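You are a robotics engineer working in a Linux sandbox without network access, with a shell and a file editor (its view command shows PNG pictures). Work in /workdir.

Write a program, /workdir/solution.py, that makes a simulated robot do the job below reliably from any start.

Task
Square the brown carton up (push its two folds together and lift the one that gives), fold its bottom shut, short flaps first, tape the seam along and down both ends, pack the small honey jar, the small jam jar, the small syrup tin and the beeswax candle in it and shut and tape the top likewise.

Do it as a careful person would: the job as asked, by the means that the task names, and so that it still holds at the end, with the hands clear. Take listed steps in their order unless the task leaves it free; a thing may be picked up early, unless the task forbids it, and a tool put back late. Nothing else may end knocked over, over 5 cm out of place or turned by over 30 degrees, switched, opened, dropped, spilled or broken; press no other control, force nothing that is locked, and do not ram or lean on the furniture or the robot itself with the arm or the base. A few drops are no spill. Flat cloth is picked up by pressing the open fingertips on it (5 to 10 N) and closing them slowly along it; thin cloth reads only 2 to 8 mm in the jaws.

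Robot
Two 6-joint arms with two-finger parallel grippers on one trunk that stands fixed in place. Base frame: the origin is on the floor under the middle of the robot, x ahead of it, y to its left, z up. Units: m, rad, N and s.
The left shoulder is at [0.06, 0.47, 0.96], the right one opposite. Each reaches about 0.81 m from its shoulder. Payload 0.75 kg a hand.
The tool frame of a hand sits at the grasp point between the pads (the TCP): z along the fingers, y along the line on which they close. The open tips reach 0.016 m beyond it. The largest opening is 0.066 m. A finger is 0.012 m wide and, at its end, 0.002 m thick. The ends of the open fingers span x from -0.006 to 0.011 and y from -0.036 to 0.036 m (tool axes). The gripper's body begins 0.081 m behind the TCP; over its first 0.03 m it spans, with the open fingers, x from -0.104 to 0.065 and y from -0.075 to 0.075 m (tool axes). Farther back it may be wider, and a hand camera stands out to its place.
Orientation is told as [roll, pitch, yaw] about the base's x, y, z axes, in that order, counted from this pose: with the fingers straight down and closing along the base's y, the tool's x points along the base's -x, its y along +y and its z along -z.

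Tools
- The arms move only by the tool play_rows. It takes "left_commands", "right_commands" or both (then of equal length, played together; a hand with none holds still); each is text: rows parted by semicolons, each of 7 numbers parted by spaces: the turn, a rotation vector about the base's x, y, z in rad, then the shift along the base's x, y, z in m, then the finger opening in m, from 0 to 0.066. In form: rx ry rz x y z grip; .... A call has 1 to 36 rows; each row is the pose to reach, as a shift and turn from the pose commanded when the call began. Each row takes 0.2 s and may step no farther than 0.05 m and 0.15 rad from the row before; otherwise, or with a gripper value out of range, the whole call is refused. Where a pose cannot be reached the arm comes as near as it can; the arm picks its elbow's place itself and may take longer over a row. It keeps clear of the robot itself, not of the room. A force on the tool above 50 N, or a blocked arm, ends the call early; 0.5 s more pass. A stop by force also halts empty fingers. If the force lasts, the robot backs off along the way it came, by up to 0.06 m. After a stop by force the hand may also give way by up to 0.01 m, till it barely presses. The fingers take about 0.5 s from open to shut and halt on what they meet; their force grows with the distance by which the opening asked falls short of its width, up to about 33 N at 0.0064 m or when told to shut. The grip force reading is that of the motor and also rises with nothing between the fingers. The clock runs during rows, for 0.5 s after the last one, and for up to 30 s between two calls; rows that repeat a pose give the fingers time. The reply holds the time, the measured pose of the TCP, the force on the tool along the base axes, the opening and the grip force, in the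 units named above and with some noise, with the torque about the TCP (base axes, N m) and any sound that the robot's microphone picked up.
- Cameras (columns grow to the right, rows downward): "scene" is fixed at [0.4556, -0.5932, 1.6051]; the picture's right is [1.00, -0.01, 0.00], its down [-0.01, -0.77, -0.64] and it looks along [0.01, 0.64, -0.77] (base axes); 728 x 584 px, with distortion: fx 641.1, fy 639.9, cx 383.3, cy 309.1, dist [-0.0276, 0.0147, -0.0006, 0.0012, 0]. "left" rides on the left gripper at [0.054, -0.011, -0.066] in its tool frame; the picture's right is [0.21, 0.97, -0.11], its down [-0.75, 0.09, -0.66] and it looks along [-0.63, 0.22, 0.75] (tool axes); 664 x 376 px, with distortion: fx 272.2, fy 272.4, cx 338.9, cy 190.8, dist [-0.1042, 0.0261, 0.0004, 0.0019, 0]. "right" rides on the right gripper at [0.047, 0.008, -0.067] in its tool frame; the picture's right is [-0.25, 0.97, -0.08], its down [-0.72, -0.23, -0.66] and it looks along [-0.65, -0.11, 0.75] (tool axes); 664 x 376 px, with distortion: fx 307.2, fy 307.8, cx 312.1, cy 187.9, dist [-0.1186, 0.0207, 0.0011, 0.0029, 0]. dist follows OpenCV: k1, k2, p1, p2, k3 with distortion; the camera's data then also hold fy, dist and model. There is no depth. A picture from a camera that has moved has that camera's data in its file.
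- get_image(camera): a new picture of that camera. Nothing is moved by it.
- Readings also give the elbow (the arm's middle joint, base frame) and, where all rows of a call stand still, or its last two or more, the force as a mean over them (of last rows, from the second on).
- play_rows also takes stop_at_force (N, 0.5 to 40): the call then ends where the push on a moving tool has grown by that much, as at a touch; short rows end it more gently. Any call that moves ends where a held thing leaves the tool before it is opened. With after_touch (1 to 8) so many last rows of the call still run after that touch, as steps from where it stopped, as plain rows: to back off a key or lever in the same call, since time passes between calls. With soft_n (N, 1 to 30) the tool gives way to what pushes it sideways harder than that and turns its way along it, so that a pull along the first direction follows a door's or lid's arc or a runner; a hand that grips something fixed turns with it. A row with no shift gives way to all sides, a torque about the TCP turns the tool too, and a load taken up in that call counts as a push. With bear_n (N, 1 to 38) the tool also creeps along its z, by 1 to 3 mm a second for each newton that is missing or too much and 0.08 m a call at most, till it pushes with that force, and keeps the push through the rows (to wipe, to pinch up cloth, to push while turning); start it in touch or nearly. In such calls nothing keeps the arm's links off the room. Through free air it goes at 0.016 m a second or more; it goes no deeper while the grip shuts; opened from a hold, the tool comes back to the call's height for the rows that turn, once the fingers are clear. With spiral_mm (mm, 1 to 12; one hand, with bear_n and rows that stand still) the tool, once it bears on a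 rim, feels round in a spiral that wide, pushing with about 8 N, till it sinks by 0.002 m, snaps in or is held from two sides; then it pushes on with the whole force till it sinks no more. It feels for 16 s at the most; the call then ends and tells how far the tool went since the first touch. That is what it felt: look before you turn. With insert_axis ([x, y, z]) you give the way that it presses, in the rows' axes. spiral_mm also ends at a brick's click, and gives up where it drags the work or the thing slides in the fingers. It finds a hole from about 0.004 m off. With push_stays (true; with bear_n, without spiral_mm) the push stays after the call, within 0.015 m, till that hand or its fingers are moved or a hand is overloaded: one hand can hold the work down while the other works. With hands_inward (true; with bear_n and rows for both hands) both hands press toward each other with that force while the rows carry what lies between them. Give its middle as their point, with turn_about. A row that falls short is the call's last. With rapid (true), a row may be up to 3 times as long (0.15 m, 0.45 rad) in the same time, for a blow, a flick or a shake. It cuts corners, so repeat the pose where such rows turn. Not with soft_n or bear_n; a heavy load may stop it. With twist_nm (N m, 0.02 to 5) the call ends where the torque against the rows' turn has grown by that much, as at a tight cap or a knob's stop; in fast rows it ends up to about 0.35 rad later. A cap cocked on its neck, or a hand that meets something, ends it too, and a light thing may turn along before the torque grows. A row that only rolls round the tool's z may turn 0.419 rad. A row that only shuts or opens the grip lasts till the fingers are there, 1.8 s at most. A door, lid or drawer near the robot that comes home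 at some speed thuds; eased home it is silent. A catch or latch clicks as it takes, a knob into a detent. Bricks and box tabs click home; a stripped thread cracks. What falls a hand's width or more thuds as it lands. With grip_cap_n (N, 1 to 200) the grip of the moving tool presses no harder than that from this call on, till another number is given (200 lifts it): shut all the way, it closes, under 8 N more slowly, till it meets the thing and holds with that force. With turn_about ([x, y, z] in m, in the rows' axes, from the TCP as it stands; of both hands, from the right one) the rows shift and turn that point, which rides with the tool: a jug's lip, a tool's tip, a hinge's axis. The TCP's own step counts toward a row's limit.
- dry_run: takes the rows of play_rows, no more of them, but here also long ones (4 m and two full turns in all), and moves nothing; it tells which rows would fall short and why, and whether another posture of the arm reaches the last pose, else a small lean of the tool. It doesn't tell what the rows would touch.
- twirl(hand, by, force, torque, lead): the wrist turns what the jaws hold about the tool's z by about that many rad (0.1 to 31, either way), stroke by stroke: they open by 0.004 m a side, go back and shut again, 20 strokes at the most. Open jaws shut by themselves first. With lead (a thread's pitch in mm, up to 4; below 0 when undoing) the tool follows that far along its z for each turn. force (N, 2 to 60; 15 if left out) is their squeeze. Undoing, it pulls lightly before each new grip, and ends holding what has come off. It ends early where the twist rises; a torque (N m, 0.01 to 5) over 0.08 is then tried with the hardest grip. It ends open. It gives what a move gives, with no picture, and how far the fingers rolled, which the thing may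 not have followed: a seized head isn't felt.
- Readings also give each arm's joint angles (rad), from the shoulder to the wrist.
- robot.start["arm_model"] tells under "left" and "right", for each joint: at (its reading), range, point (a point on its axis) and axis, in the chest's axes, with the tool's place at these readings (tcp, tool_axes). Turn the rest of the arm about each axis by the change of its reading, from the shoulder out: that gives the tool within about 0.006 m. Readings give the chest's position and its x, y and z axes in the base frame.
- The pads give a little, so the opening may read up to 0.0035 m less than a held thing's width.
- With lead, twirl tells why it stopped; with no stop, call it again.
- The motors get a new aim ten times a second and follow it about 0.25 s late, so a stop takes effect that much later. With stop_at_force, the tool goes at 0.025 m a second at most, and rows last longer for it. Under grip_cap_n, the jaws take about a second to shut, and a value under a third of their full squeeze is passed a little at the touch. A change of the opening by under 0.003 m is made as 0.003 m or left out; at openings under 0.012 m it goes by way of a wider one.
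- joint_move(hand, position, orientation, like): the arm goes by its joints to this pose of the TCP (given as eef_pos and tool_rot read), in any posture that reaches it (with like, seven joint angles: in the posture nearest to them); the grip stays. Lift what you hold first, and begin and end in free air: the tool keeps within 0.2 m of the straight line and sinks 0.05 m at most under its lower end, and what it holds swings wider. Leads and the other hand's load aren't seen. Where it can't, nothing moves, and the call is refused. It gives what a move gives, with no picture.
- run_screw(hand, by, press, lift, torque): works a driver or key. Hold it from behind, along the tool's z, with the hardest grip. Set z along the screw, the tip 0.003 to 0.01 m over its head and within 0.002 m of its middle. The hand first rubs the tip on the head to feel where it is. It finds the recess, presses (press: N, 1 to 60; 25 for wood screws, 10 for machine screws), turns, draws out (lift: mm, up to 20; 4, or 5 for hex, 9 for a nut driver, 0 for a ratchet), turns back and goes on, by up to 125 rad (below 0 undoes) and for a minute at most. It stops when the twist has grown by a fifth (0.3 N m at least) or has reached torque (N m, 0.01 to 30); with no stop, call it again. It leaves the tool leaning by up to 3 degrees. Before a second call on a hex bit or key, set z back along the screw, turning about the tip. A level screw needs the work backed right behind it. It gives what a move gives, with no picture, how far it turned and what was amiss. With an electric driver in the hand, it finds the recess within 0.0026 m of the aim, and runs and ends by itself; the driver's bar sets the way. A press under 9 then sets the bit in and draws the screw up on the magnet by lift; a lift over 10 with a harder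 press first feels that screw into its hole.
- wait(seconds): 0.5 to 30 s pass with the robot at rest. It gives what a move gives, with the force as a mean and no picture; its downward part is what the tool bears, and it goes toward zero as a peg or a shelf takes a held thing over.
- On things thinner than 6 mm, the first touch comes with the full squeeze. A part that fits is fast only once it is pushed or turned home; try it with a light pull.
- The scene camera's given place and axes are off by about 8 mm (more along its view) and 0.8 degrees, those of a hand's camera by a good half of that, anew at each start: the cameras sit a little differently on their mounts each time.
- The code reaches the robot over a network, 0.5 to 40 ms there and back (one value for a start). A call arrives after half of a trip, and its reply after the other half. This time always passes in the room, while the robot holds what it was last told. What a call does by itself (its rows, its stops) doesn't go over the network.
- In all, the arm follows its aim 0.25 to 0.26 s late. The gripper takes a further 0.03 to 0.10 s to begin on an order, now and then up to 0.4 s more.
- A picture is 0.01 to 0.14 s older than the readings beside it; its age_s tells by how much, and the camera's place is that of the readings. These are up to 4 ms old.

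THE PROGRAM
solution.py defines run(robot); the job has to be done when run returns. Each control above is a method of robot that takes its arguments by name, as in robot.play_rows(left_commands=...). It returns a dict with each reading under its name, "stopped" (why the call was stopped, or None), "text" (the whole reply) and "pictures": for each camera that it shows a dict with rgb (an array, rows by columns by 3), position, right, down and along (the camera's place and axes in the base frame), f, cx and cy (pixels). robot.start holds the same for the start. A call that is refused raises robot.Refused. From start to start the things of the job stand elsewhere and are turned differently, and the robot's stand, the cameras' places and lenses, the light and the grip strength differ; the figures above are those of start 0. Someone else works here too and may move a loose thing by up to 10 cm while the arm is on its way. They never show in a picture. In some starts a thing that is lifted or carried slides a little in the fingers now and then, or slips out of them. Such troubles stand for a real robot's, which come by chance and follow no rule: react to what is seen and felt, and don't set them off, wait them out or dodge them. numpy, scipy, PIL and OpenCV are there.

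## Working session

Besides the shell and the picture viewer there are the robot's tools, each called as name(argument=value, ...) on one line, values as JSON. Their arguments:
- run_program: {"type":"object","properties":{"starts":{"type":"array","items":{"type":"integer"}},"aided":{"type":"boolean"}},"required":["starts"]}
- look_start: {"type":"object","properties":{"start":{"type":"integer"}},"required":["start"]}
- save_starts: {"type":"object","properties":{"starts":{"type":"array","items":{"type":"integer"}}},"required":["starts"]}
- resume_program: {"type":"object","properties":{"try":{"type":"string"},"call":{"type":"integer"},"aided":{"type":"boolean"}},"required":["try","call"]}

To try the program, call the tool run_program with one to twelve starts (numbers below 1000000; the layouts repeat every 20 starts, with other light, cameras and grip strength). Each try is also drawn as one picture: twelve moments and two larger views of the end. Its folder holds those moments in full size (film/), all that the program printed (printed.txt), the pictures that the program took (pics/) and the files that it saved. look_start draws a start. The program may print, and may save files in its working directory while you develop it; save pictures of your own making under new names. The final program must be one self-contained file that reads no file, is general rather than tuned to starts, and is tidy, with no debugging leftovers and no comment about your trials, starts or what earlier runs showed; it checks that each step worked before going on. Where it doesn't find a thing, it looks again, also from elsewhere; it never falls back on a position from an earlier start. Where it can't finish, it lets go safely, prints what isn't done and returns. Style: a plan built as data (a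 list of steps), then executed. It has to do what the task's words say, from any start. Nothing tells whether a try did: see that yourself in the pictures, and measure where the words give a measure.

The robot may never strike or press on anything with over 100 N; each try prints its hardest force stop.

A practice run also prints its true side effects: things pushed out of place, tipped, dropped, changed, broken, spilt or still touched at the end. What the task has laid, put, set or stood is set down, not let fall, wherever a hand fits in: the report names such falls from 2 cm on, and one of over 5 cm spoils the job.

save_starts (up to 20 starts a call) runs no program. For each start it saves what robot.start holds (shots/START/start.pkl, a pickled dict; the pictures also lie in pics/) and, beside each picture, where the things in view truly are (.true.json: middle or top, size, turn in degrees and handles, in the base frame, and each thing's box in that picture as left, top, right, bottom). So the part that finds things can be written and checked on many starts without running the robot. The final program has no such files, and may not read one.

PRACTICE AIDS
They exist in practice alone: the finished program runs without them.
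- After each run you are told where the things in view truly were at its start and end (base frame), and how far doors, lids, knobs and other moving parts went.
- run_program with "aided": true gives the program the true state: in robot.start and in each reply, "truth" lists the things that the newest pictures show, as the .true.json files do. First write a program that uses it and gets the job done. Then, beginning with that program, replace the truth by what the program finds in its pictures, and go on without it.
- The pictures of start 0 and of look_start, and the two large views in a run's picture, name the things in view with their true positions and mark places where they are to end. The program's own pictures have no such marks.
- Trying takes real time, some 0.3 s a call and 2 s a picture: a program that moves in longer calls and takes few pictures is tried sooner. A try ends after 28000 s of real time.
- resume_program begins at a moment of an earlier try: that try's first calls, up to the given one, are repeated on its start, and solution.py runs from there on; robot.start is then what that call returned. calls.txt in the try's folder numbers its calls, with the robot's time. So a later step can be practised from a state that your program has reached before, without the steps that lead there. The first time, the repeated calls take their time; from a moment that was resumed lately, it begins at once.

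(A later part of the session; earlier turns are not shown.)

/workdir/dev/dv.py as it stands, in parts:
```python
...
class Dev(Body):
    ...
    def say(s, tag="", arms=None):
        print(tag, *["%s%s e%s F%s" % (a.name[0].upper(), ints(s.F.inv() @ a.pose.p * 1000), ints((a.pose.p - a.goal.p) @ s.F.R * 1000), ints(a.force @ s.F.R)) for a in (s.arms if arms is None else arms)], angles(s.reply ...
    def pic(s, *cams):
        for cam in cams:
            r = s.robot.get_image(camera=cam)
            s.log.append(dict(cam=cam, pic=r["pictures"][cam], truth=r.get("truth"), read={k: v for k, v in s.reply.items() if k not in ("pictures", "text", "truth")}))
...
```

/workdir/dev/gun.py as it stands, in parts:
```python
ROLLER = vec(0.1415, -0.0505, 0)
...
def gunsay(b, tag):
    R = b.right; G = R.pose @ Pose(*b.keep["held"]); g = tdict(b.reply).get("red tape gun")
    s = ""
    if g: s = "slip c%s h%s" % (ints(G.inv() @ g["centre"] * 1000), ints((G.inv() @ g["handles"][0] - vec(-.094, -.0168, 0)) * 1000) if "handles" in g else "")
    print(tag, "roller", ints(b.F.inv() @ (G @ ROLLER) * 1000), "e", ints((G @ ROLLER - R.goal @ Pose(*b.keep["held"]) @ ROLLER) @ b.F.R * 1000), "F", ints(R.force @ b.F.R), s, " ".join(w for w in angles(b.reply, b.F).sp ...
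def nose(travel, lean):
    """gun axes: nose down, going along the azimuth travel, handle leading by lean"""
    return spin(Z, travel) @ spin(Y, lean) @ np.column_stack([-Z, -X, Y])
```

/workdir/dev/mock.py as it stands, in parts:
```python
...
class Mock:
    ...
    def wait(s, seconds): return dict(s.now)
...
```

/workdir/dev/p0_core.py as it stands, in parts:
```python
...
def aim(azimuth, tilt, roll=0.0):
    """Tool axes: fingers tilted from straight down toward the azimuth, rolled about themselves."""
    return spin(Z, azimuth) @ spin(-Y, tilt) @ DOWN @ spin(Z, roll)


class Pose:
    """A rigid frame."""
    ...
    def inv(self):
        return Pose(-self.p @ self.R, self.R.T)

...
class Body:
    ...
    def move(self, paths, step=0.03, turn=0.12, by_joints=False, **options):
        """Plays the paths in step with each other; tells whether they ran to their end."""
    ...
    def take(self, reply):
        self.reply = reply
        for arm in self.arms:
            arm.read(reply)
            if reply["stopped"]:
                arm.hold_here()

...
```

View /workdir/my/a.png

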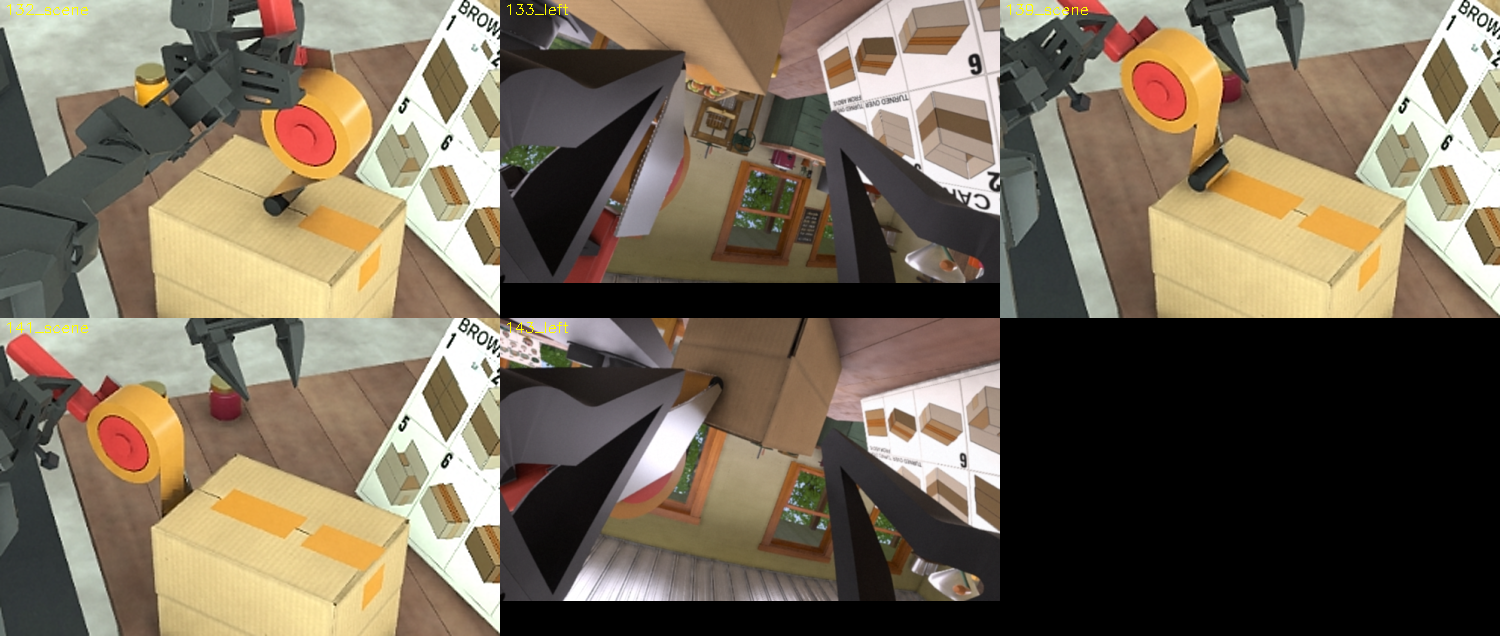

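```bash
cd /workdir/dev
cat > e25.py <<'EOF'
def run(robot):
    b = Dev(robot); L, R = b.arms
    C = b.F = b.F @ Pose((0, -0.005, 0)); held = Pose(*b.keep["held"]) @ Pose((0.012, 0.007, 0.002)); b.keep["held"] = (held.p, held.R)
    G = lambda y, z, lean, x=0.0: C @ Pose((x, y, z), nose(90, lean)) @ Pose(-ROLLER) @ held.inv()
    H = lambda y, z, x=0.02: C @ Pose((x, y, z), aim(-125, 55, 0))
    b.move({R: [G(0.145, -0.04, 65)], L: [C @ Pose((0.2, 0.2, 0.05), aim(-130, 60, 0)), (H(0.0, 0.04, 0.15), 0.0), H(0.0, 0.03)]})
    b.move({L: [H(0, -0.02)]}, step=0.01); b.say("press", [L]); b.pic("scene")
    b.move({L: [H(-0.025, -0.02)]}, step=0.005); b.say("drag", [L])
    b.move({L: [H(0.0, -0.02)]}, step=0.005); b.say("drag", [L])
    for y in (0.133, 0.128, 0.122, 0.116, 0.11, 0.10):
        b.move({R: [G(y, -0.04, 65)]}); gunsay(b, "push")
        if y == 0.122: b.take(robot.wait(seconds=4)); gunsay(b, "wait")
        if "rip" in b.reply["text"]: break
    b.say("end", [L])
EOF
./mk p0_core.py dv.py gun.py e25.py;  ./cn 045 208.6
```

```text
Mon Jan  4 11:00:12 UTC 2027
102 208.6 s play_rows
mock ok, 9 s, min wrist 0.60
```

```bash
cd /workdir/dev; ls; cat p0_core.py
```

```text
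a3.py
a4.py
a5.py
a6.py
base.py
cam.py
cn
dv.py
e1.py
e10.py
e11.py
e12.py
e13.py
e14.py
e15.py
e16.py
e17.py
e18.py
e19.py
e2.py
e20.py
e21.py
e22.py
e23.py
e24.py
e25.py
e3.py
e4.py
e5.py
e6.py
e7.py
e8.py
e9.py
f1.py
gun.py
js
lay.py
mk
mock.py
mont.py
mp
p0_core.py
plot.py
q.py
t1.py
import math

import cv2
import numpy as np
from scipy.optimize import least_squares
from scipy.spatial.transform import Rotation

X, Y, Z = np.eye(3)
DOWN = np.diag([-1.0, 1.0, -1.0])
HANDS = ("left", "right")
rad, deg = math.radians, math.degrees


class Trouble(Exception):
    """A step did not do what it should."""


# ---------------------------------------------------------------- geometry

def vec(*values):
    return np.array(values, float)


def norm(v):
    return float(np.linalg.norm(v))


def unit(v):
    return np.asarray(v, float) / norm(v)


def wrap(angle):
    return (angle + np.pi) % (2 * np.pi) - np.pi


def rotv(v):
    return cv2.Rodrigues(np.asarray(v, float))[0]


def logr(turn):
    return Rotation.from_matrix(turn).as_rotvec()


def spin(axis, degrees):
    return rotv(axis * rad(degrees))


def heading(v):
    return deg(math.atan2(v[1], v[0]))


def aim(azimuth, tilt, roll=0.0):
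    """Tool axes: fingers tilted from straight down toward the azimuth, rolled about themselves."""
    return spin(Z, azimuth) @ spin(-Y, tilt) @ DOWN @ spin(Z, roll)


class Pose:
    """A rigid frame."""

    def __init__(self, p=(0, 0, 0), R=np.eye(3)):
        self.p, self.R = np.array(p, float), R

    def __matmul__(self, other):
        if isinstance(other, Pose):
            return Pose(self.p + self.R @ other.p, self.R @ other.R)
        return self.p + np.asarray(other, float) @ self.R.T

    def __add__(self, shift):
        return Pose(self.p + shift, self.R)

    def inv(self):
        return Pose(-self.p @ self.R, self.R.T)

    def blend(self, other, share):
        return Pose(self.p + share * (other.p - self.p), rotv(share * logr(other.R @ self.R.T)) @ self.R)


# ---------------------------------------------------------------- arms

UPPER_ARM, FOREARM, WRIST_TO_TCP, CRANK = 0.30585, 0.3, 0.1998, 0.19595
JOINT_LOW = vec(-3.0, -1.75, 0.33, -3.0, -1.80, -3.02)
JOINT_HIGH = vec(3.0, 1.20, 3.05, 3.0, 2.17, 3.02)
JOINT_PACE = vec(0.07, 0.07, 0.08, 0.11, 0.11, 0.13)
RELAXED = vec(0, 0, 1.6, 0, 1.2, 0)
JOINT_SAG = vec(0, 0.041, 0.025, 0.08, 0.03, 0)
JOINT_DRAG = vec(0.003, 0.007, 0.009, 0.0027, 0.0045, 0.0036)
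JOINT_DRAG_BY_LEVER = vec(0, 0.023, 0, 0, 0, 0)
JOINT_STIFFNESS = vec(200, 265, 227, 30, 60, 20)
LEAST_BEND = 0.16
OPEN = 0.066
TIP = Pose((0.0025, 0, 0.016))


class Arm:
    """One arm. Its poses are those of the point between the fingertips, as they truly lie."""

    def __init__(self, name, start):
        self.name = name
        self.side = 1 if name == "left" else -1
        self.shoulder = vec(0.06, 0.47 * self.side, 0.96)
        self.errors = np.zeros(12)
        self.load = (0.0, np.zeros(3))
        self.read(start)
        self.hold_here()
        self.grip = min(self.width, OPEN) if start[name + "_gripper_force"] < 4 else 0.0

    def read(self, reply):
        name = self.name
        self.reading = Pose(reply[name + "_eef_pos"],
                            Rotation.from_euler("xyz", reply[name + "_tool_rot"]).as_matrix() @ DOWN)
        near = np.array(reply[name + "_joint angles"])[[0, 1, 3, 4, 5, 6]]
        near[[0, 3, 5]] *= -self.side
        self.q = self.solve(self.reading, near) if abs(near[4]) > 0.3 and near[2] > 0.6 else near
        self.force = np.array(reply[name + "_contact_force"])
        self.width = reply[name + "_grip_width"]

    def hold_here(self):
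        self.sent, self.q_sent, self.lead = self.reading, self.q, np.zeros(6)

    def levers(self, q, point):
        """The arm of a weight at this point of the tool about each joint."""
        height = (self.chain(q) @ point)[2]
        return np.array([height - (self.chain(q + d) @ point)[2] for d in np.eye(6) * 1e-5]) / 1e-5

    def command(self, q):
        """Takes q as the next aim; returns the pose to ask for, ahead of the joints' friction and sag."""
        self.lead = np.clip(self.lead + (q - self.q_sent) / 0.0015, -1, 1)
        self.q_sent = q
        own = self.levers(q, vec(0, 0, -0.11))
        sag = JOINT_SAG * own + self.load[0] * self.levers(q, self.load[1]) / JOINT_STIFFNESS
        return self.chain(q - sag + self.lead * (JOINT_DRAG + JOINT_DRAG_BY_LEVER * np.abs(own)))

    def chain(self, q):
        """The TCP as the motors would read it at these joint angles."""
        waist = rotv(Z * q[0])
        forearm = waist @ rotv(Y * (q[1] + q[2]))
        R = forearm @ rotv(Z * q[3]) @ rotv(Y * q[4]) @ rotv(Z * q[5])
        upper = waist @ vec(math.sin(q[1] + CRANK), 0, math.cos(q[1] + CRANK))
        return Pose(self.shoulder + upper * UPPER_ARM + forearm[:, 2] * FOREARM + R[:, 2] * WRIST_TO_TCP, R)

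    def solve(self, tcp, near):
        wrist = tcp.p - tcp.R[:, 2] * WRIST_TO_TCP - self.shoulder
        d = min(max(norm(wrist), 0.05), UPPER_ARM + FOREARM - 1e-5)
        waist = math.atan2(wrist[1], wrist[0])
        lift = (math.atan2(norm(wrist[:2]), wrist[2]) - CRANK
                - math.acos((UPPER_ARM ** 2 + d * d - FOREARM ** 2) / (2 * UPPER_ARM * d)))
        elbow = CRANK + math.acos((d * d - UPPER_ARM ** 2 - FOREARM ** 2) / (2 * UPPER_ARM * FOREARM))
        M = (rotv(Z * waist) @ rotv(Y * (lift + elbow))).T @ tcp.R
        twist, bend = math.atan2(M[1, 2], M[0, 2]), math.acos(min(1.0, max(-1.0, M[2, 2])))
        roll = math.atan2(M[2, 1], -M[2, 0])
        return min(vec(waist, lift, elbow, twist, bend, roll),
                   vec(waist, lift, elbow, wrap(twist + np.pi), -bend, wrap(roll + np.pi)),
                   key=lambda q: abs(q[3] - near[3]) + abs(q[4] - near[4]))

    def place(self, q, errors=None):
        """The true fingertip pose at these joint readings."""
        e = self.errors if errors is None else errors
        return self.chain(q + e[:6]) @ Pose(R=rotv(e[6:9])) @ TIP + e[9:12]

    def joints(self, pose, near=RELAXED):
        e = self.errors
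        return self.solve((pose + -e[9:12]) @ TIP.inv() @ Pose(R=rotv(-e[6:9])), near) - e[:6]

    def reaches(self, pose, near=RELAXED, margin=0.0):
        q = self.joints(pose, near)
        return bool(np.all(q > JOINT_LOW + margin) and np.all(q < JOINT_HIGH - margin))

    @property
    def pose(self):
        return self.place(self.q)

    @property
    def goal(self):
        return self.place(self.q_sent)


class Body:
    """Both arms, moved through lists of waypoints: poses, openings, or (pose, opening) pairs."""

    def __init__(self, robot):
        self.robot = robot
        self.left, self.right = (Arm(name, robot.start) for name in HANDS)
        self.arms = (self.left, self.right)
        self.reply = robot.start

    def move(self, paths, step=0.03, turn=0.12, by_joints=False, **options):
        """Plays the paths in step with each other; tells whether they ran to their end."""
        rows = {arm: [] for arm in paths}
        now = {arm: (arm.goal, arm.q_sent, arm.grip) for arm in paths}
        for i in range(max(map(len, paths.values()))):
            ends = {}
            for arm, path in paths.items():
                point = path[min(i, len(path) - 1)]
                if not isinstance(point, tuple):
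                    point = (point, now[arm][2]) if isinstance(point, Pose) else (now[arm][0], point)
                ends[arm] = point
            count = max(math.ceil(max(norm(end.p - now[arm][0].p) / step,
                                      norm(logr(end.R @ now[arm][0].R.T)) / turn, 1) - 1e-3)
                        for arm, (end, _) in ends.items())
            for _ in range(8):
                legs = {arm: self.leg(arm, *now[arm][:2], ends[arm][0], count, by_joints) for arm in paths}
                haste = max(self.haste(arm, [now[arm][1]] + leg) for arm, leg in legs.items())
                if haste <= 1:
                    break
                count = math.ceil(count * min(haste, 1.6))
            else:
                raise Trouble("a path passes a posture that the wrist cannot follow")
            for arm, leg in legs.items():
                rows[arm] += [(q, ends[arm][1]) for q in leg]
                now[arm] = (ends[arm][0], leg[-1], ends[arm][1])
        return self.play(rows, **options)

    @staticmethod
    def leg(arm, start, q, end, count, by_joints):
        leg = []
        last = arm.joints(end, q) if by_joints else None
        for i in range(1, count + 1):
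            if by_joints:
                leg.append(q + (last - q) * i / count)
            else:
                leg.append(arm.joints(start.blend(end, i / count), leg[-1] if leg else q))
            if (np.any(leg[-1] < np.minimum(JOINT_LOW, q - 1e-3)) or np.any(leg[-1] > np.maximum(JOINT_HIGH, q + 1e-3))
                    or abs(leg[-1][4]) < min(LEAST_BEND, abs(q[4]) - 1e-3)):
                raise Trouble(f"the {arm.name} arm does not reach {end.p.round(3)} (joints {leg[-1].round(2)})")
        return leg

    @staticmethod
    def haste(arm, leg):
        """The largest step of a leg, as a share of what one row may take."""
        poses = [arm.chain(q) for q in leg]
        return max([np.abs(np.diff(leg, axis=0) / (2 * JOINT_PACE)).max()]
                   + [max(norm(b.p - a.p) / 0.047, norm(logr(b.R @ a.R.T)) / 0.143) for a, b in zip(poses, poses[1:])])

    def play(self, rows, **options):
        arms = list(rows)
        table = [[(arm.sent, arm.grip) for arm in arms]]
        for row in zip(*rows.values()):
            last, new = table[-1], [(arm.command(q), grip) for arm, (q, grip) in zip(arms, row)]
            parts = max(math.ceil(max(norm(b.p - a.p) / 0.049, norm(logr(b.R @ a.R.T)) / 0.147, 1))
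                        for (a, _), (b, _) in zip(last, new))
            table += [[(a.blend(b, (i + 1) / parts), grip) for (a, _), (b, grip) in zip(last, new)] for i in range(parts)]
        for first in range(1, len(table), 36):
            commands = {}
            for arm, path in zip(arms, zip(*table[first:first + 36])):
                commands[arm.name + "_commands"] = "; ".join(
                    " ".join(f"{n:.5f}" for n in (*logr(pose.R @ arm.sent.R.T), *(pose.p - arm.sent.p), grip))
                    for pose, grip in path)
                arm.sent, arm.grip = path[-1]
            self.take(self.robot.play_rows(**commands, **options))
            if self.reply["stopped"]:
                return False
        return True

    def swing(self, arm, pose, near=RELAXED):
        """Goes by the joints, also into another posture of the wrist."""
        q = arm.joints(pose, near)
        arm.sent = arm.command(q)
        like = np.insert(q * vec(-arm.side, 1, 1, -arm.side, 1, -arm.side), 2, 0)
        self.take(self.robot.joint_move(hand=arm.name, position=arm.sent.p.tolist(), like=like.tolist(),
                                        orientation=Rotation.from_matrix(arm.sent.R @ DOWN).as_euler("xyz").tolist()))

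    def take(self, reply):
        self.reply = reply
        for arm in self.arms:
            arm.read(reply)
            if reply["stopped"]:
                arm.hold_here()

    def settle(self, targets, tolerance=0.002, tries=3):
        """Trims the commands till the soft arms truly stand at their targets."""
        for _ in range(tries):
            paths = {}
            for arm, target in targets.items():
                shift, turn = target.p - arm.pose.p, logr(target.R @ arm.pose.R.T)
                if norm(shift) > 0.04:
                    raise Trouble(f"the {arm.name} hand is held up")
                if norm(shift) > tolerance or norm(turn) > 12 * tolerance:
                    paths[arm] = [Pose(arm.goal.p + 0.9 * shift, rotv(0.8 * turn) @ arm.goal.R)]
            if not paths:
                return
            self.move(paths)
```

```bash
cd /workdir/dev; cat dv.py gun.py e25.py; cat mk cn mp
```

```text
np.set_printoptions(suppress=True, linewidth=200)
CAL7 = dict(left=np.r_[np.radians([0.8, 0.1, -0.3, -2.2, 1.3, -0.6, -0.2, -0.2, -2.8]), 0, 0, 0], right=np.r_[np.radians([-0.5, 1.8, -1.8, -0.4, 3.7, -0.6, -1.1, -0.2, -2.8]), 0, 0, 0])
def tdict(r): return {t["name"].replace("brown carton ", ""): t for t in (r.get("truth") or [])}
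def flat_frame(T):
    a = np.array(T["back wall"]["pivot"]); b = np.array(T["left wall"]["centre"])
    ey = unit((b - a) * [1, 1, 0]); ex = np.cross(ey, Z); o = a + ey * 0.29; o[2] = a[2] - 0.0095
    return Pose(o, np.column_stack([ex, ey, Z]))
def angles(r, F):
    T = tdict(r)
    s = " ".join("%s=%.0f" % ("".join(w[0] if w != "back" else "k" for w in n.split()[:2]), t["now"]) for n, t in sorted(T.items()) if "now" in t and abs(t["now"]) > 1.6 and n not in ("back wall",) and (n != "right wall" or "left wall" not in T))
    c = T.get("brown carton")
    return s + (" C%s y%.0f t%.0f" % (ints(F.inv() @ np.array(c["centre"]) * 1000), c["yaw"], c["tilt"]) if c else "")
def ints(v): return "(" + ",".join("%d" % round(x) for x in v) + ")"
class Dev(Body):
    def __init__(s, robot, cal=CAL7):
        super().__init__(robot); s.log = []; s.F = Pose()
        for a in s.arms: a.errors = cal[a.name]
        s.keep = {}; s.resumed = robot.start["clock"] > 0.5
        if s.resumed:
            import glob, pickle
            key = np.r_[robot.start["left_eef_pos"], robot.start["right_eef_pos"]]; best = (9, None)
            for f in sorted(glob.glob("/workdir/runs/*/state.pkl"))[::-1][:40]:
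                with open(f, "rb") as fh:
                    while True:
                        try: st = pickle.load(fh)
                        except EOFError: break
                        d = norm(st["key"] - key) + 0.0002 * abs(st["clock"] - robot.start["clock"])
                        if d < best[0]: best = (d, st, f)
            st = best[1]; print("resumed", best[2].split("/")[-2], "%.4f" % best[0]); s.F = Pose(*st["F"]); s.keep = st["keep"]
            for a, (q, p, R, g, a.lead, a.load) in zip(s.arms, st["arms"]): a.q_sent, a.sent, a.grip = q, Pose(p, R), g
        else: s.F = flat_frame(tdict(robot.start))
    def take(s, reply):
        super().take(reply)
        import pickle
        pickle.dump(dict(clock=reply["clock"], key=np.r_[reply["left_eef_pos"], reply["right_eef_pos"]], F=(s.F.p, s.F.R), keep=s.keep, arms=[(a.q_sent, a.sent.p, a.sent.R, a.grip, a.lead, a.load) for a in s.arms], reply={k: v for k, v in reply.items() if k != "pictures"}), open("state.pkl", "ab"))
        odd = [l for l in reply["text"].split("\n") if not l.startswith(("clock", "left_", "right_", "chest", "left joints", "right joints", "stops so"))]
        if odd: print("TEXT", " | ".join(odd)[:150])
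    def say(s, tag="", arms=None):
        print(tag, *["%s%s e%s F%s" % (a.name[0].upper(), ints(s.F.inv() @ a.pose.p * 1000), ints((a.pose.p - a.goal.p) @ s.F.R * 1000), ints(a.force @ s.F.R)) for a in (s.arms if arms is None else arms)], angles(s.reply, s.F))
    def pic(s, *cams):
        for cam in cams:
            r = s.robot.get_image(camera=cam)
            s.log.append(dict(cam=cam, pic=r["pictures"][cam], truth=r.get("truth"), read={k: v for k, v in s.reply.items() if k not in ("pictures", "text", "truth")}))
    def save(s):
        import pickle
        pickle.dump(s.log, open("log.pkl", "wb"))
    def shift_item(s, arm, t, to):
        p = np.array(t["centre"]) + Z * -0.005; to = vec(*to, p[2])
        A = Pose(p, aim(heading(p - arm.shoulder), 15)); B = Pose(to, aim(heading(to - arm.shoulder), 15))
        s.move({arm: [(A + Z * 0.09, OPEN)]}, by_joints=True); t2 = tdict(s.reply)[t["name"]]
        if norm(np.array(t2["centre"]) - t["centre"]) > 0.005: return s.shift_item(arm, t2, to[:2])
        s.move({arm: [A + Z * -0.008]}); s.move({arm: [0.0] * 3})
        s.move({arm: [A + Z * 0.12, B + Z * 0.12, B + Z * -0.008]}); s.move({arm: [OPEN] * 3 + [B + Z * 0.12]})
    def lying(s):
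        c = tdict(s.reply)["brown carton"]
        return Pose(np.array(c["centre"]) - Z * 0.0017, spin(Z, c["yaw"] + 90))
    def mark(s, tag): print("MARK", tag, "t=%.1f" % s.reply["clock"])
def standing(b):
    """frame of the standing carton from truth: origin at mid height, y along the long walls; u = direction of end walls"""
    T = tdict(b.reply)
    for cam in ("scene", "left", "right"):
        if all(k + " wall" in T for k in ("left", "right", "back")): break
        T.update(tdict(b.robot.get_image(camera=cam)))
    l, r, k = (np.array(T[n + " wall"]["centre"]) for n in ("left", "right", "back"))
    c = (l + r) / 2; ey = unit((l - r) * [1, 1, 0]); ey *= np.sign(ey[1]); u = unit((k - c) * [1, 1, 0]); u *= np.sign(u[0])
    return Pose(c, np.column_stack([np.cross(ey, Z), ey, Z])), u
ROLLER = vec(0.1415, -0.0505, 0)
def grab(b, tilt=10, at=-0.062):
    L, R = b.arms
    b.move({R: [(Pose((0.45, -0.45, 0.95), aim(-30, 0)), OPEN)]}, by_joints=True); b.pic("right"); b.move({R: [OPEN]})
    g = tdict(b.reply).get("red tape gun", dict(centre=[0.522, -0.478, 0.77], yaw=-63)); G = Pose(g["centre"], spin(Z, g["yaw"]))
    H = Pose((at, -0.0168 - 0.004, 0), aim(0, tilt, 180)) @ TIP
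    b.move({R: [(G @ H + Z * 0.07, 0.05)]}, by_joints=True); b.move({R: [G @ H + Z * 0.058]})
    b.move({R: [R.goal + Z * -0.058]}); b.move({R: [0.0] * 4}); print("width", R.width)
    held = R.pose.inv() @ G
    b.keep["held"] = (held.p, held.R); b.keep["G"] = (G.p, G.R)
    b.move({R: [R.goal + Z * 0.15]}, step=0.02)
    return held
def gunsay(b, tag):
    R = b.right; G = R.pose @ Pose(*b.keep["held"]); g = tdict(b.reply).get("red tape gun")
    s = ""
    if g: s = "slip c%s h%s" % (ints(G.inv() @ g["centre"] * 1000), ints((G.inv() @ g["handles"][0] - vec(-.094, -.0168, 0)) * 1000) if "handles" in g else "")
    print(tag, "roller", ints(b.F.inv() @ (G @ ROLLER) * 1000), "e", ints((G @ ROLLER - R.goal @ Pose(*b.keep["held"]) @ ROLLER) @ b.F.R * 1000), "F", ints(R.force @ b.F.R), s, " ".join(w for w in angles(b.reply, b.F).split() if w[:2] not in ("lb", "rb", "lw", "rw", "t9")))
def nose(travel, lean):
    """gun axes: nose down, going along the azimuth travel, handle leading by lean"""
    return spin(Z, travel) @ spin(Y, lean) @ np.column_stack([-Z, -X, Y])
def run(robot):
    b = Dev(robot); L, R = b.arms
    C = b.F = b.F @ Pose((0, -0.005, 0)); held = Pose(*b.keep["held"]) @ Pose((0.012, 0.007, 0.002)); b.keep["held"] = (held.p, held.R)
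    G = lambda y, z, lean, x=0.0: C @ Pose((x, y, z), nose(90, lean)) @ Pose(-ROLLER) @ held.inv()
    H = lambda y, z, x=0.02: C @ Pose((x, y, z), aim(-125, 55, 0))
    b.move({R: [G(0.145, -0.04, 65)], L: [C @ Pose((0.2, 0.2, 0.05), aim(-130, 60, 0)), (H(0.0, 0.04, 0.15), 0.0), H(0.0, 0.03)]})
    b.move({L: [H(0, -0.02)]}, step=0.01); b.say("press", [L]); b.pic("scene")
    b.move({L: [H(-0.025, -0.02)]}, step=0.005); b.say("drag", [L])
    b.move({L: [H(0.0, -0.02)]}, step=0.005); b.say("drag", [L])
    for y in (0.133, 0.128, 0.122, 0.116, 0.11, 0.10):
        b.move({R: [G(y, -0.04, 65)]}); gunsay(b, "push")
        if y == 0.122: b.take(robot.wait(seconds=4)); gunsay(b, "wait")
        if "rip" in b.reply["text"]: break
    b.say("end", [L])
#!/bin/bash
cd /workdir/dev; cat "$@" > ../solution.py; python3 -m py_compile ../solution.py; date
#!/bin/bash
# cn RUN TIME -> call number; also writes /tmp/st.pkl and runs the mock from there
d=$(ls -d /workdir/runs/$1_*); grep " $2 s" $d/calls.txt | head -1
python3 - <<PY
import pickle
f=open('$d/state.pkl','rb')
while 1:
    s=pickle.load(f)
    if abs(s['clock']-$2)<0.11: pickle.dump(s['reply'],open('/tmp/st.pkl','wb')); break
PY
n=${d##*start}; python3 /workdir/dev/mock.py $((${n%%_*} % 20)) /tmp/st.pkl
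#!/bin/bash
# mp RUN COLS W [scene crop] [grep filter] : montage of a run's pics
f=""; for p in $(ls /workdir/runs/$1_*/pics/*.png | grep -E "${5:-.}"); do if [[ $p == *scene* && -n "$4" ]]; then f="$f $p:$4"; else f="$f $p"; fi; done
python3 /workdir/dev/mont.py a $2 $3 $f
```

resume_program(try="045_start7", call=102, aided=true)

```text
start 7: the program ran to its end; ended at 218 s after 6 calls; force stops 0; side effects: gift carton back bottom is still touched; gift tape gun is still touched; picture: runs/046_start7/film.png
truly, at the start (base frame, m): brown carton middle [0.435, 0.008, 0.743], turned -102.0 degrees; small honey jar middle [0.351, 0.247, 0.775], turned -174.0 degrees; brown carton inside top [0.392, 0.017, 0.829], turned -102.0 degrees; small jam jar middle [0.483, 0.26, 0.772], turned 170.0 degrees; small syrup tin middle [0.303, -0.389, 0.776], turned 125.0 degrees; beeswax candle middle [0.565, -0.293, 0.77], turned 32.0 degrees; brown carton left bottom flap middle [0.354, 0.061, 0.75], turned to 0.0 degrees (shut 90.0, open 0.0); brown carton front bottom flap middle [0.343, 0.027, 0.743], turned to 0.0 degrees (shut 90.0, open 0.0); brown carton left wall middle [0.442, 0.042, 0.75], turned to 2.0 degrees (shut 90.0, open 0.0); brown carton back bottom flap middle [0.308, -0.139, 0.752], turned to 0.0 degrees (shut 90.0, open 0.0); brown carton right bottom flap middle [0.305, -0.174, 0.746], turned to -0.0 degrees (shut 90.0, open 0.0); brown carton back wall middle [0.4, -0.158, 0.752], turned to 178.0 degrees (shut 90.0, open 0.0); brown carton left top flap middle [0.53, 0.024, 0.75], turned to 0.0 degrees (shut 90.0, open 0.0); brown carton right wall middle [0.393, -0.193, 0.746], turned to 2.0 degrees (shut 90.0, open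 0.0); brown carton front top flap middle [0.527, -0.011, 0.743], turned to 0.0 degrees (shut 90.0, open 0.0); brown carton back top flap middle [0.492, -0.178, 0.752], turned to 0.0 degrees (shut 90.0, open 0.0)
truly, at the end (base frame, m): brown carton middle [0.349, -0.115, 0.877], turned -50.0 degrees; small honey jar middle [0.379, 0.451, 0.775], turned -140.0 degrees; brown carton inside top [0.415, -0.059, 0.922], turned -50.0 degrees; small jam jar middle [0.5, 0.451, 0.772], turned -167.0 degrees; small syrup tin middle [0.303, -0.389, 0.776], turned 125.0 degrees; beeswax candle middle [0.663, -0.357, 0.77], turned 23.0 degrees; brown carton back bottom flap middle [0.451, -0.034, 0.928], turned to 90.3 degrees (shut 90.0, open 0.0); brown carton front bottom flap middle [0.382, -0.087, 0.928], turned to 90.3 degrees (shut 90.0, open 0.0); brown carton left bottom flap middle [0.365, -0.001, 0.924], turned to 90.0 degrees (shut 90.0, open 0.0); red tape gun middle [0.258, 0.126, 0.99], turned -50.0 degrees; brown carton right bottom flap middle [0.467, -0.12, 0.924], turned to 90.0 degrees (shut 90.0, open 0.0); brown carton back wall middle [0.484, -0.006, 0.877], turned to 91.1 degrees (shut 90.0, open 0.0); brown carton left wall middle [0.338, 0.033, 0.877], turned to 88.9 degrees (shut 90.0, open 0.0); brown carton right wall middle [0.495, -0.154, 0.877], turned to 88.9 degrees (shut 90.0, open 0.0); brown carton left top flap middle [0.338, 0.033, 0.787], turned to -0.0 degrees (shut 90.0, open 0.0); brown carton front top flap middle [0.349, -0.115, 0.784], turned to -0.1 degrees (shut 90.0, open 0.0)
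truly, parts that move: brown carton left bottom flap turns from 90 (shut) to 0 (open) degrees: 0 at the start, 0 to 90 on the way, 90 at the end; brown carton front bottom flap turns from 90 (shut) to 0 (open) degrees: 0 at the start, 0 to 90.3 on the way, 90.3 at the end; brown carton left wall turns from 90 (shut) to 0 (open) degrees: 2 at the start, 2 to 88.9 on the way, 88.9 at the end; brown carton back bottom flap turns from 90 (shut) to 0 (open) degrees: 0 at the start, 0 to 90.3 on the way, 90.3 at the end; brown carton right bottom flap turns from 90 (shut) to 0 (open) degrees: -0 at the start, -0 to 90 on the way, 90 at the end; brown carton back wall turns from 90 (shut) to 0 (open) degrees: 178 at the start, 91.1 to 178 on the way, 91.1 at the end; brown carton left top flap turns from 90 (shut) to 0 (open) degrees: 0 at the start, 0 to 0 on the way, -0 at the end; brown carton right wall turns from 90 (shut) to 0 (open) degrees: 2 at the start, 2 to 88.9 on the way, 88.9 at the end
resumed 045_start7 0.0003
press L(19,-6,5) e(-1,-6,25) F(1,-3,15) kb=90 fb=90 lb=90 lw=89 rb=90 C(-84,0,-52) y-50 t90
drag L(19,-31,5) e(-1,-6,25) F(-1,10,11) kb=90 fb=90 lb=90 lw=89 rb=90 C(-84,0,-52) y-50 t90
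drag L(20,-5,6) e(0,-5,26) F(2,-12,8) kb=90 fb=90 lb=90 lw=89 rb=90 C(-84,0,-52) y-50 t90
push roller (2,135,-41) e (2,2,-1) F (9,13,-9) slip c(2,-2,0) h(2,-3,-1) kb=90 fb=90 C(-84,-1,-52) y-50
end L(20,-4,5) e(0,-4,25) F(1,-11,8) kb=90 fb=90 lb=90 lw=89 rb=90 C(-84,-1,-52) y-50 t90
```

```bash
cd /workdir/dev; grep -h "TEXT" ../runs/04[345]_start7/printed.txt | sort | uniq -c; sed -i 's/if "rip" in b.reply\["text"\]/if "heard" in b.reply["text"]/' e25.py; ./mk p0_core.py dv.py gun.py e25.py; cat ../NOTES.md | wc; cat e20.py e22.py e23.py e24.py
```

```text
      4 TEXT heard: rip
      1 TEXT heard: rip, rip
      1 TEXT heard: rip, rip, rip
      2 TEXT heard: snap
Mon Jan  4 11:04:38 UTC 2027
     22     705    4158
def run(robot):
    b = Dev(robot); L, R = b.arms
    C = b.F; held = Pose(*b.keep["held"]); R.load = (4.4, TIP @ (held @ vec(0.02, 0, 0)))
    def sl():
        G = R.pose @ held; g = tdict(b.reply).get("red tape gun"); print(g and ints(G.inv() @ g["centre"] * 1000), end=" ")
    b.move({R: [0.0] * 20}); sl()
    q = vec(0.1, -0.05, 1.85, 0, 0.3, -0.5); q0 = R.q_sent
    for i in range(1, 6): b.move({R: [R.place(q0 + (q - q0) * i / 5)]}, by_joints=True, step=0.02, turn=0.08); sl()
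    q[4] = -0.3; b.swing(R, R.place(q), q); gunsay(b, "flip")
    G = lambda y, z, lean, x=-0.004: C @ Pose((x, y, z), nose(90, lean)) @ Pose(-ROLLER) @ held.inv()
    H = lambda y, z: C @ Pose((0.003, y, z), aim(-90, 45, 0))
    b.move({L: [(H(0.02, 0.09), OPEN)]}, by_joints=True); b.move({L: [H(0.02, 0.05), (H(0.02, 0.035), 0.05), (H(0.02, 0.015), 0.04), H(0.02, -0.014)]}, step=0.008)
    b.move({R: [G(-0.18, 0.02, -30)]}, by_joints=True); b.move({R: [G(-0.16, -0.055, -30)]}); gunsay(b, "near"); b.mark("near")
    b.move({R: [G(-0.126, -0.055, -30)]}, step=0.006); gunsay(b, "touch")
    b.move({R: [G(-0.126, 0.0, -30)]}, step=0.006); b.pic("left")
    b.move({R: [G(-0.120, 0.002, -10), G(-0.11, 0.002, 0), G(-0.04, 0.002, 0)]}, step=0.006); gunsay(b, "top"); b.pic("scene", "left"); b.mark("top")
    b.move({R: [G(-0.04, 0.06, 0)]}); b.pic("left")
    b.move({R: [G(-0.28, 0.06, 0, -0.05)]}); b.pic("scene", "left")
def run(robot):
    b = Dev(robot); L, R = b.arms
    C = b.F; held = Pose(*b.keep["held"])
    G = lambda y, z, lean, x=-0.006: C @ Pose((x, y, z), nose(90, lean)) @ Pose(-ROLLER) @ held.inv()
    H = lambda y, z: C @ Pose((0.003, y, z), aim(-90, 45, 0))
    b.move({L: [H(0.02, -0.03)]}); b.say("hold", [L])
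    b.move({R: [G(-0.16, 0.04, -10), G(-0.115, 0.04, 10), G(-0.115, 0.02, 10)]}); b.move({R: [G(-0.115, -0.012, 10)]}, step=0.006); gunsay(b, "press"); b.pic("left")
    b.move({R: [G(-0.05, -0.012, 10)]}, step=0.006); gunsay(b, "top"); b.pic("scene", "left")
    b.move({R: [G(-0.05, 0.06, 0)]}); b.pic("left")
    b.move({R: [G(-0.17, 0.04, -30), G(-0.17, -0.05, -55), G(-0.14, -0.05, -55)]}); b.move({R: [G(-0.118, -0.05, -55)]}, step=0.006); gunsay(b, "wall")
    b.move({R: [G(-0.118, 0.0, -55), G(-0.118, 0.015, -45), G(-0.11, 0.015, -40)]}, step=0.006); gunsay(b, "edge"); b.pic("scene")
    b.move({R: [G(-0.11, 0.07, 0), G(-0.28, 0.1, 0, -0.05)]}); b.pic("scene")
def run(robot):
    b = Dev(robot); L, R = b.arms
    C = b.F = b.F @ Pose((0, 0.021, 0)); held = Pose(*b.keep["held"])
    G = lambda y, z, lean, x=-0.012: C @ Pose((x, y, z), nose(90, lean)) @ Pose(-ROLLER) @ held.inv()
    H = lambda y, z, t=45: C @ Pose((0.003, y, z), aim(-90, t, 0))
    b.move({L: [H(0.0, 0.05)]}); b.say("rel", [])
    b.move({L: [H(0.1, 0.06, 20), (H(0.145, 0.04, 10), OPEN), H(0.14, -0.04, 10), H(0.125, -0.04, 10)]}); b.say("back", [L])
    b.move({R: [G(-0.17, 0.04, -30), G(-0.17, -0.05, -40), G(-0.145, -0.05, -40)]}); b.mark("backed")
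    for y in (-0.135, -0.128, -0.121, -0.114, -0.107, -0.10):
        b.move({R: [G(y, -0.05, -40)]}, step=0.004); gunsay(b, "wall")
        if "rip" in b.reply["text"]: break
    b.move({R: [G(y, -0.02, -40)]}, step=0.006); gunsay(b, "up")
    b.move({R: [G(-0.15, 0.03, -20)]}); b.pic("scene")
def run(robot):
    b = Dev(robot); L, R = b.arms
    C = b.F = b.F @ Pose((0, -0.007, 0)); held = Pose(*b.keep["held"]) + 0; held = held @ Pose((0.007, -0.004, -0.008)); b.keep["held"] = (held.p, held.R)
    G = lambda y, z, lean, x=-0.005: C @ Pose((x, y, z), nose(90, lean)) @ Pose(-ROLLER) @ held.inv()
    H = lambda y, z, t=45: C @ Pose((0.003, y, z), aim(-90, t, 0))
    b.move({L: [H(0.145, -0.04, 10), H(0.145, 0.05, 10), C @ Pose((0.15, 0.1, 0.06), aim(-120, 50, 0))]})
    b.move({R: [G(-0.10, 0.025, 0), G(0.0, 0.025, 10)]}, step=0.012); gunsay(b, "hover"); b.pic("scene", "left")
    for z in (0.012, 0.008, 0.004, 0.0):
        b.move({R: [G(0.0, z, 10)]}, step=0.012); gunsay(b, "z")
    b.move({R: [G(0.06, 0.0, 25), G(0.11, 0.0, 50)]}, step=0.012); gunsay(b, "end"); b.pic("scene"); b.mark("end")
    b.move({R: [G(0.125, 0.02, 50), G(0.145, 0.01, 55), G(0.145, -0.05, 60)]}, step=0.012); gunsay(b, "down"); b.pic("scene")
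    b.move({L: [C @ Pose((0.15, 0.26, -0.02), aim(-130, 60, 0))]}); b.pic("left"); b.mark("down")
```

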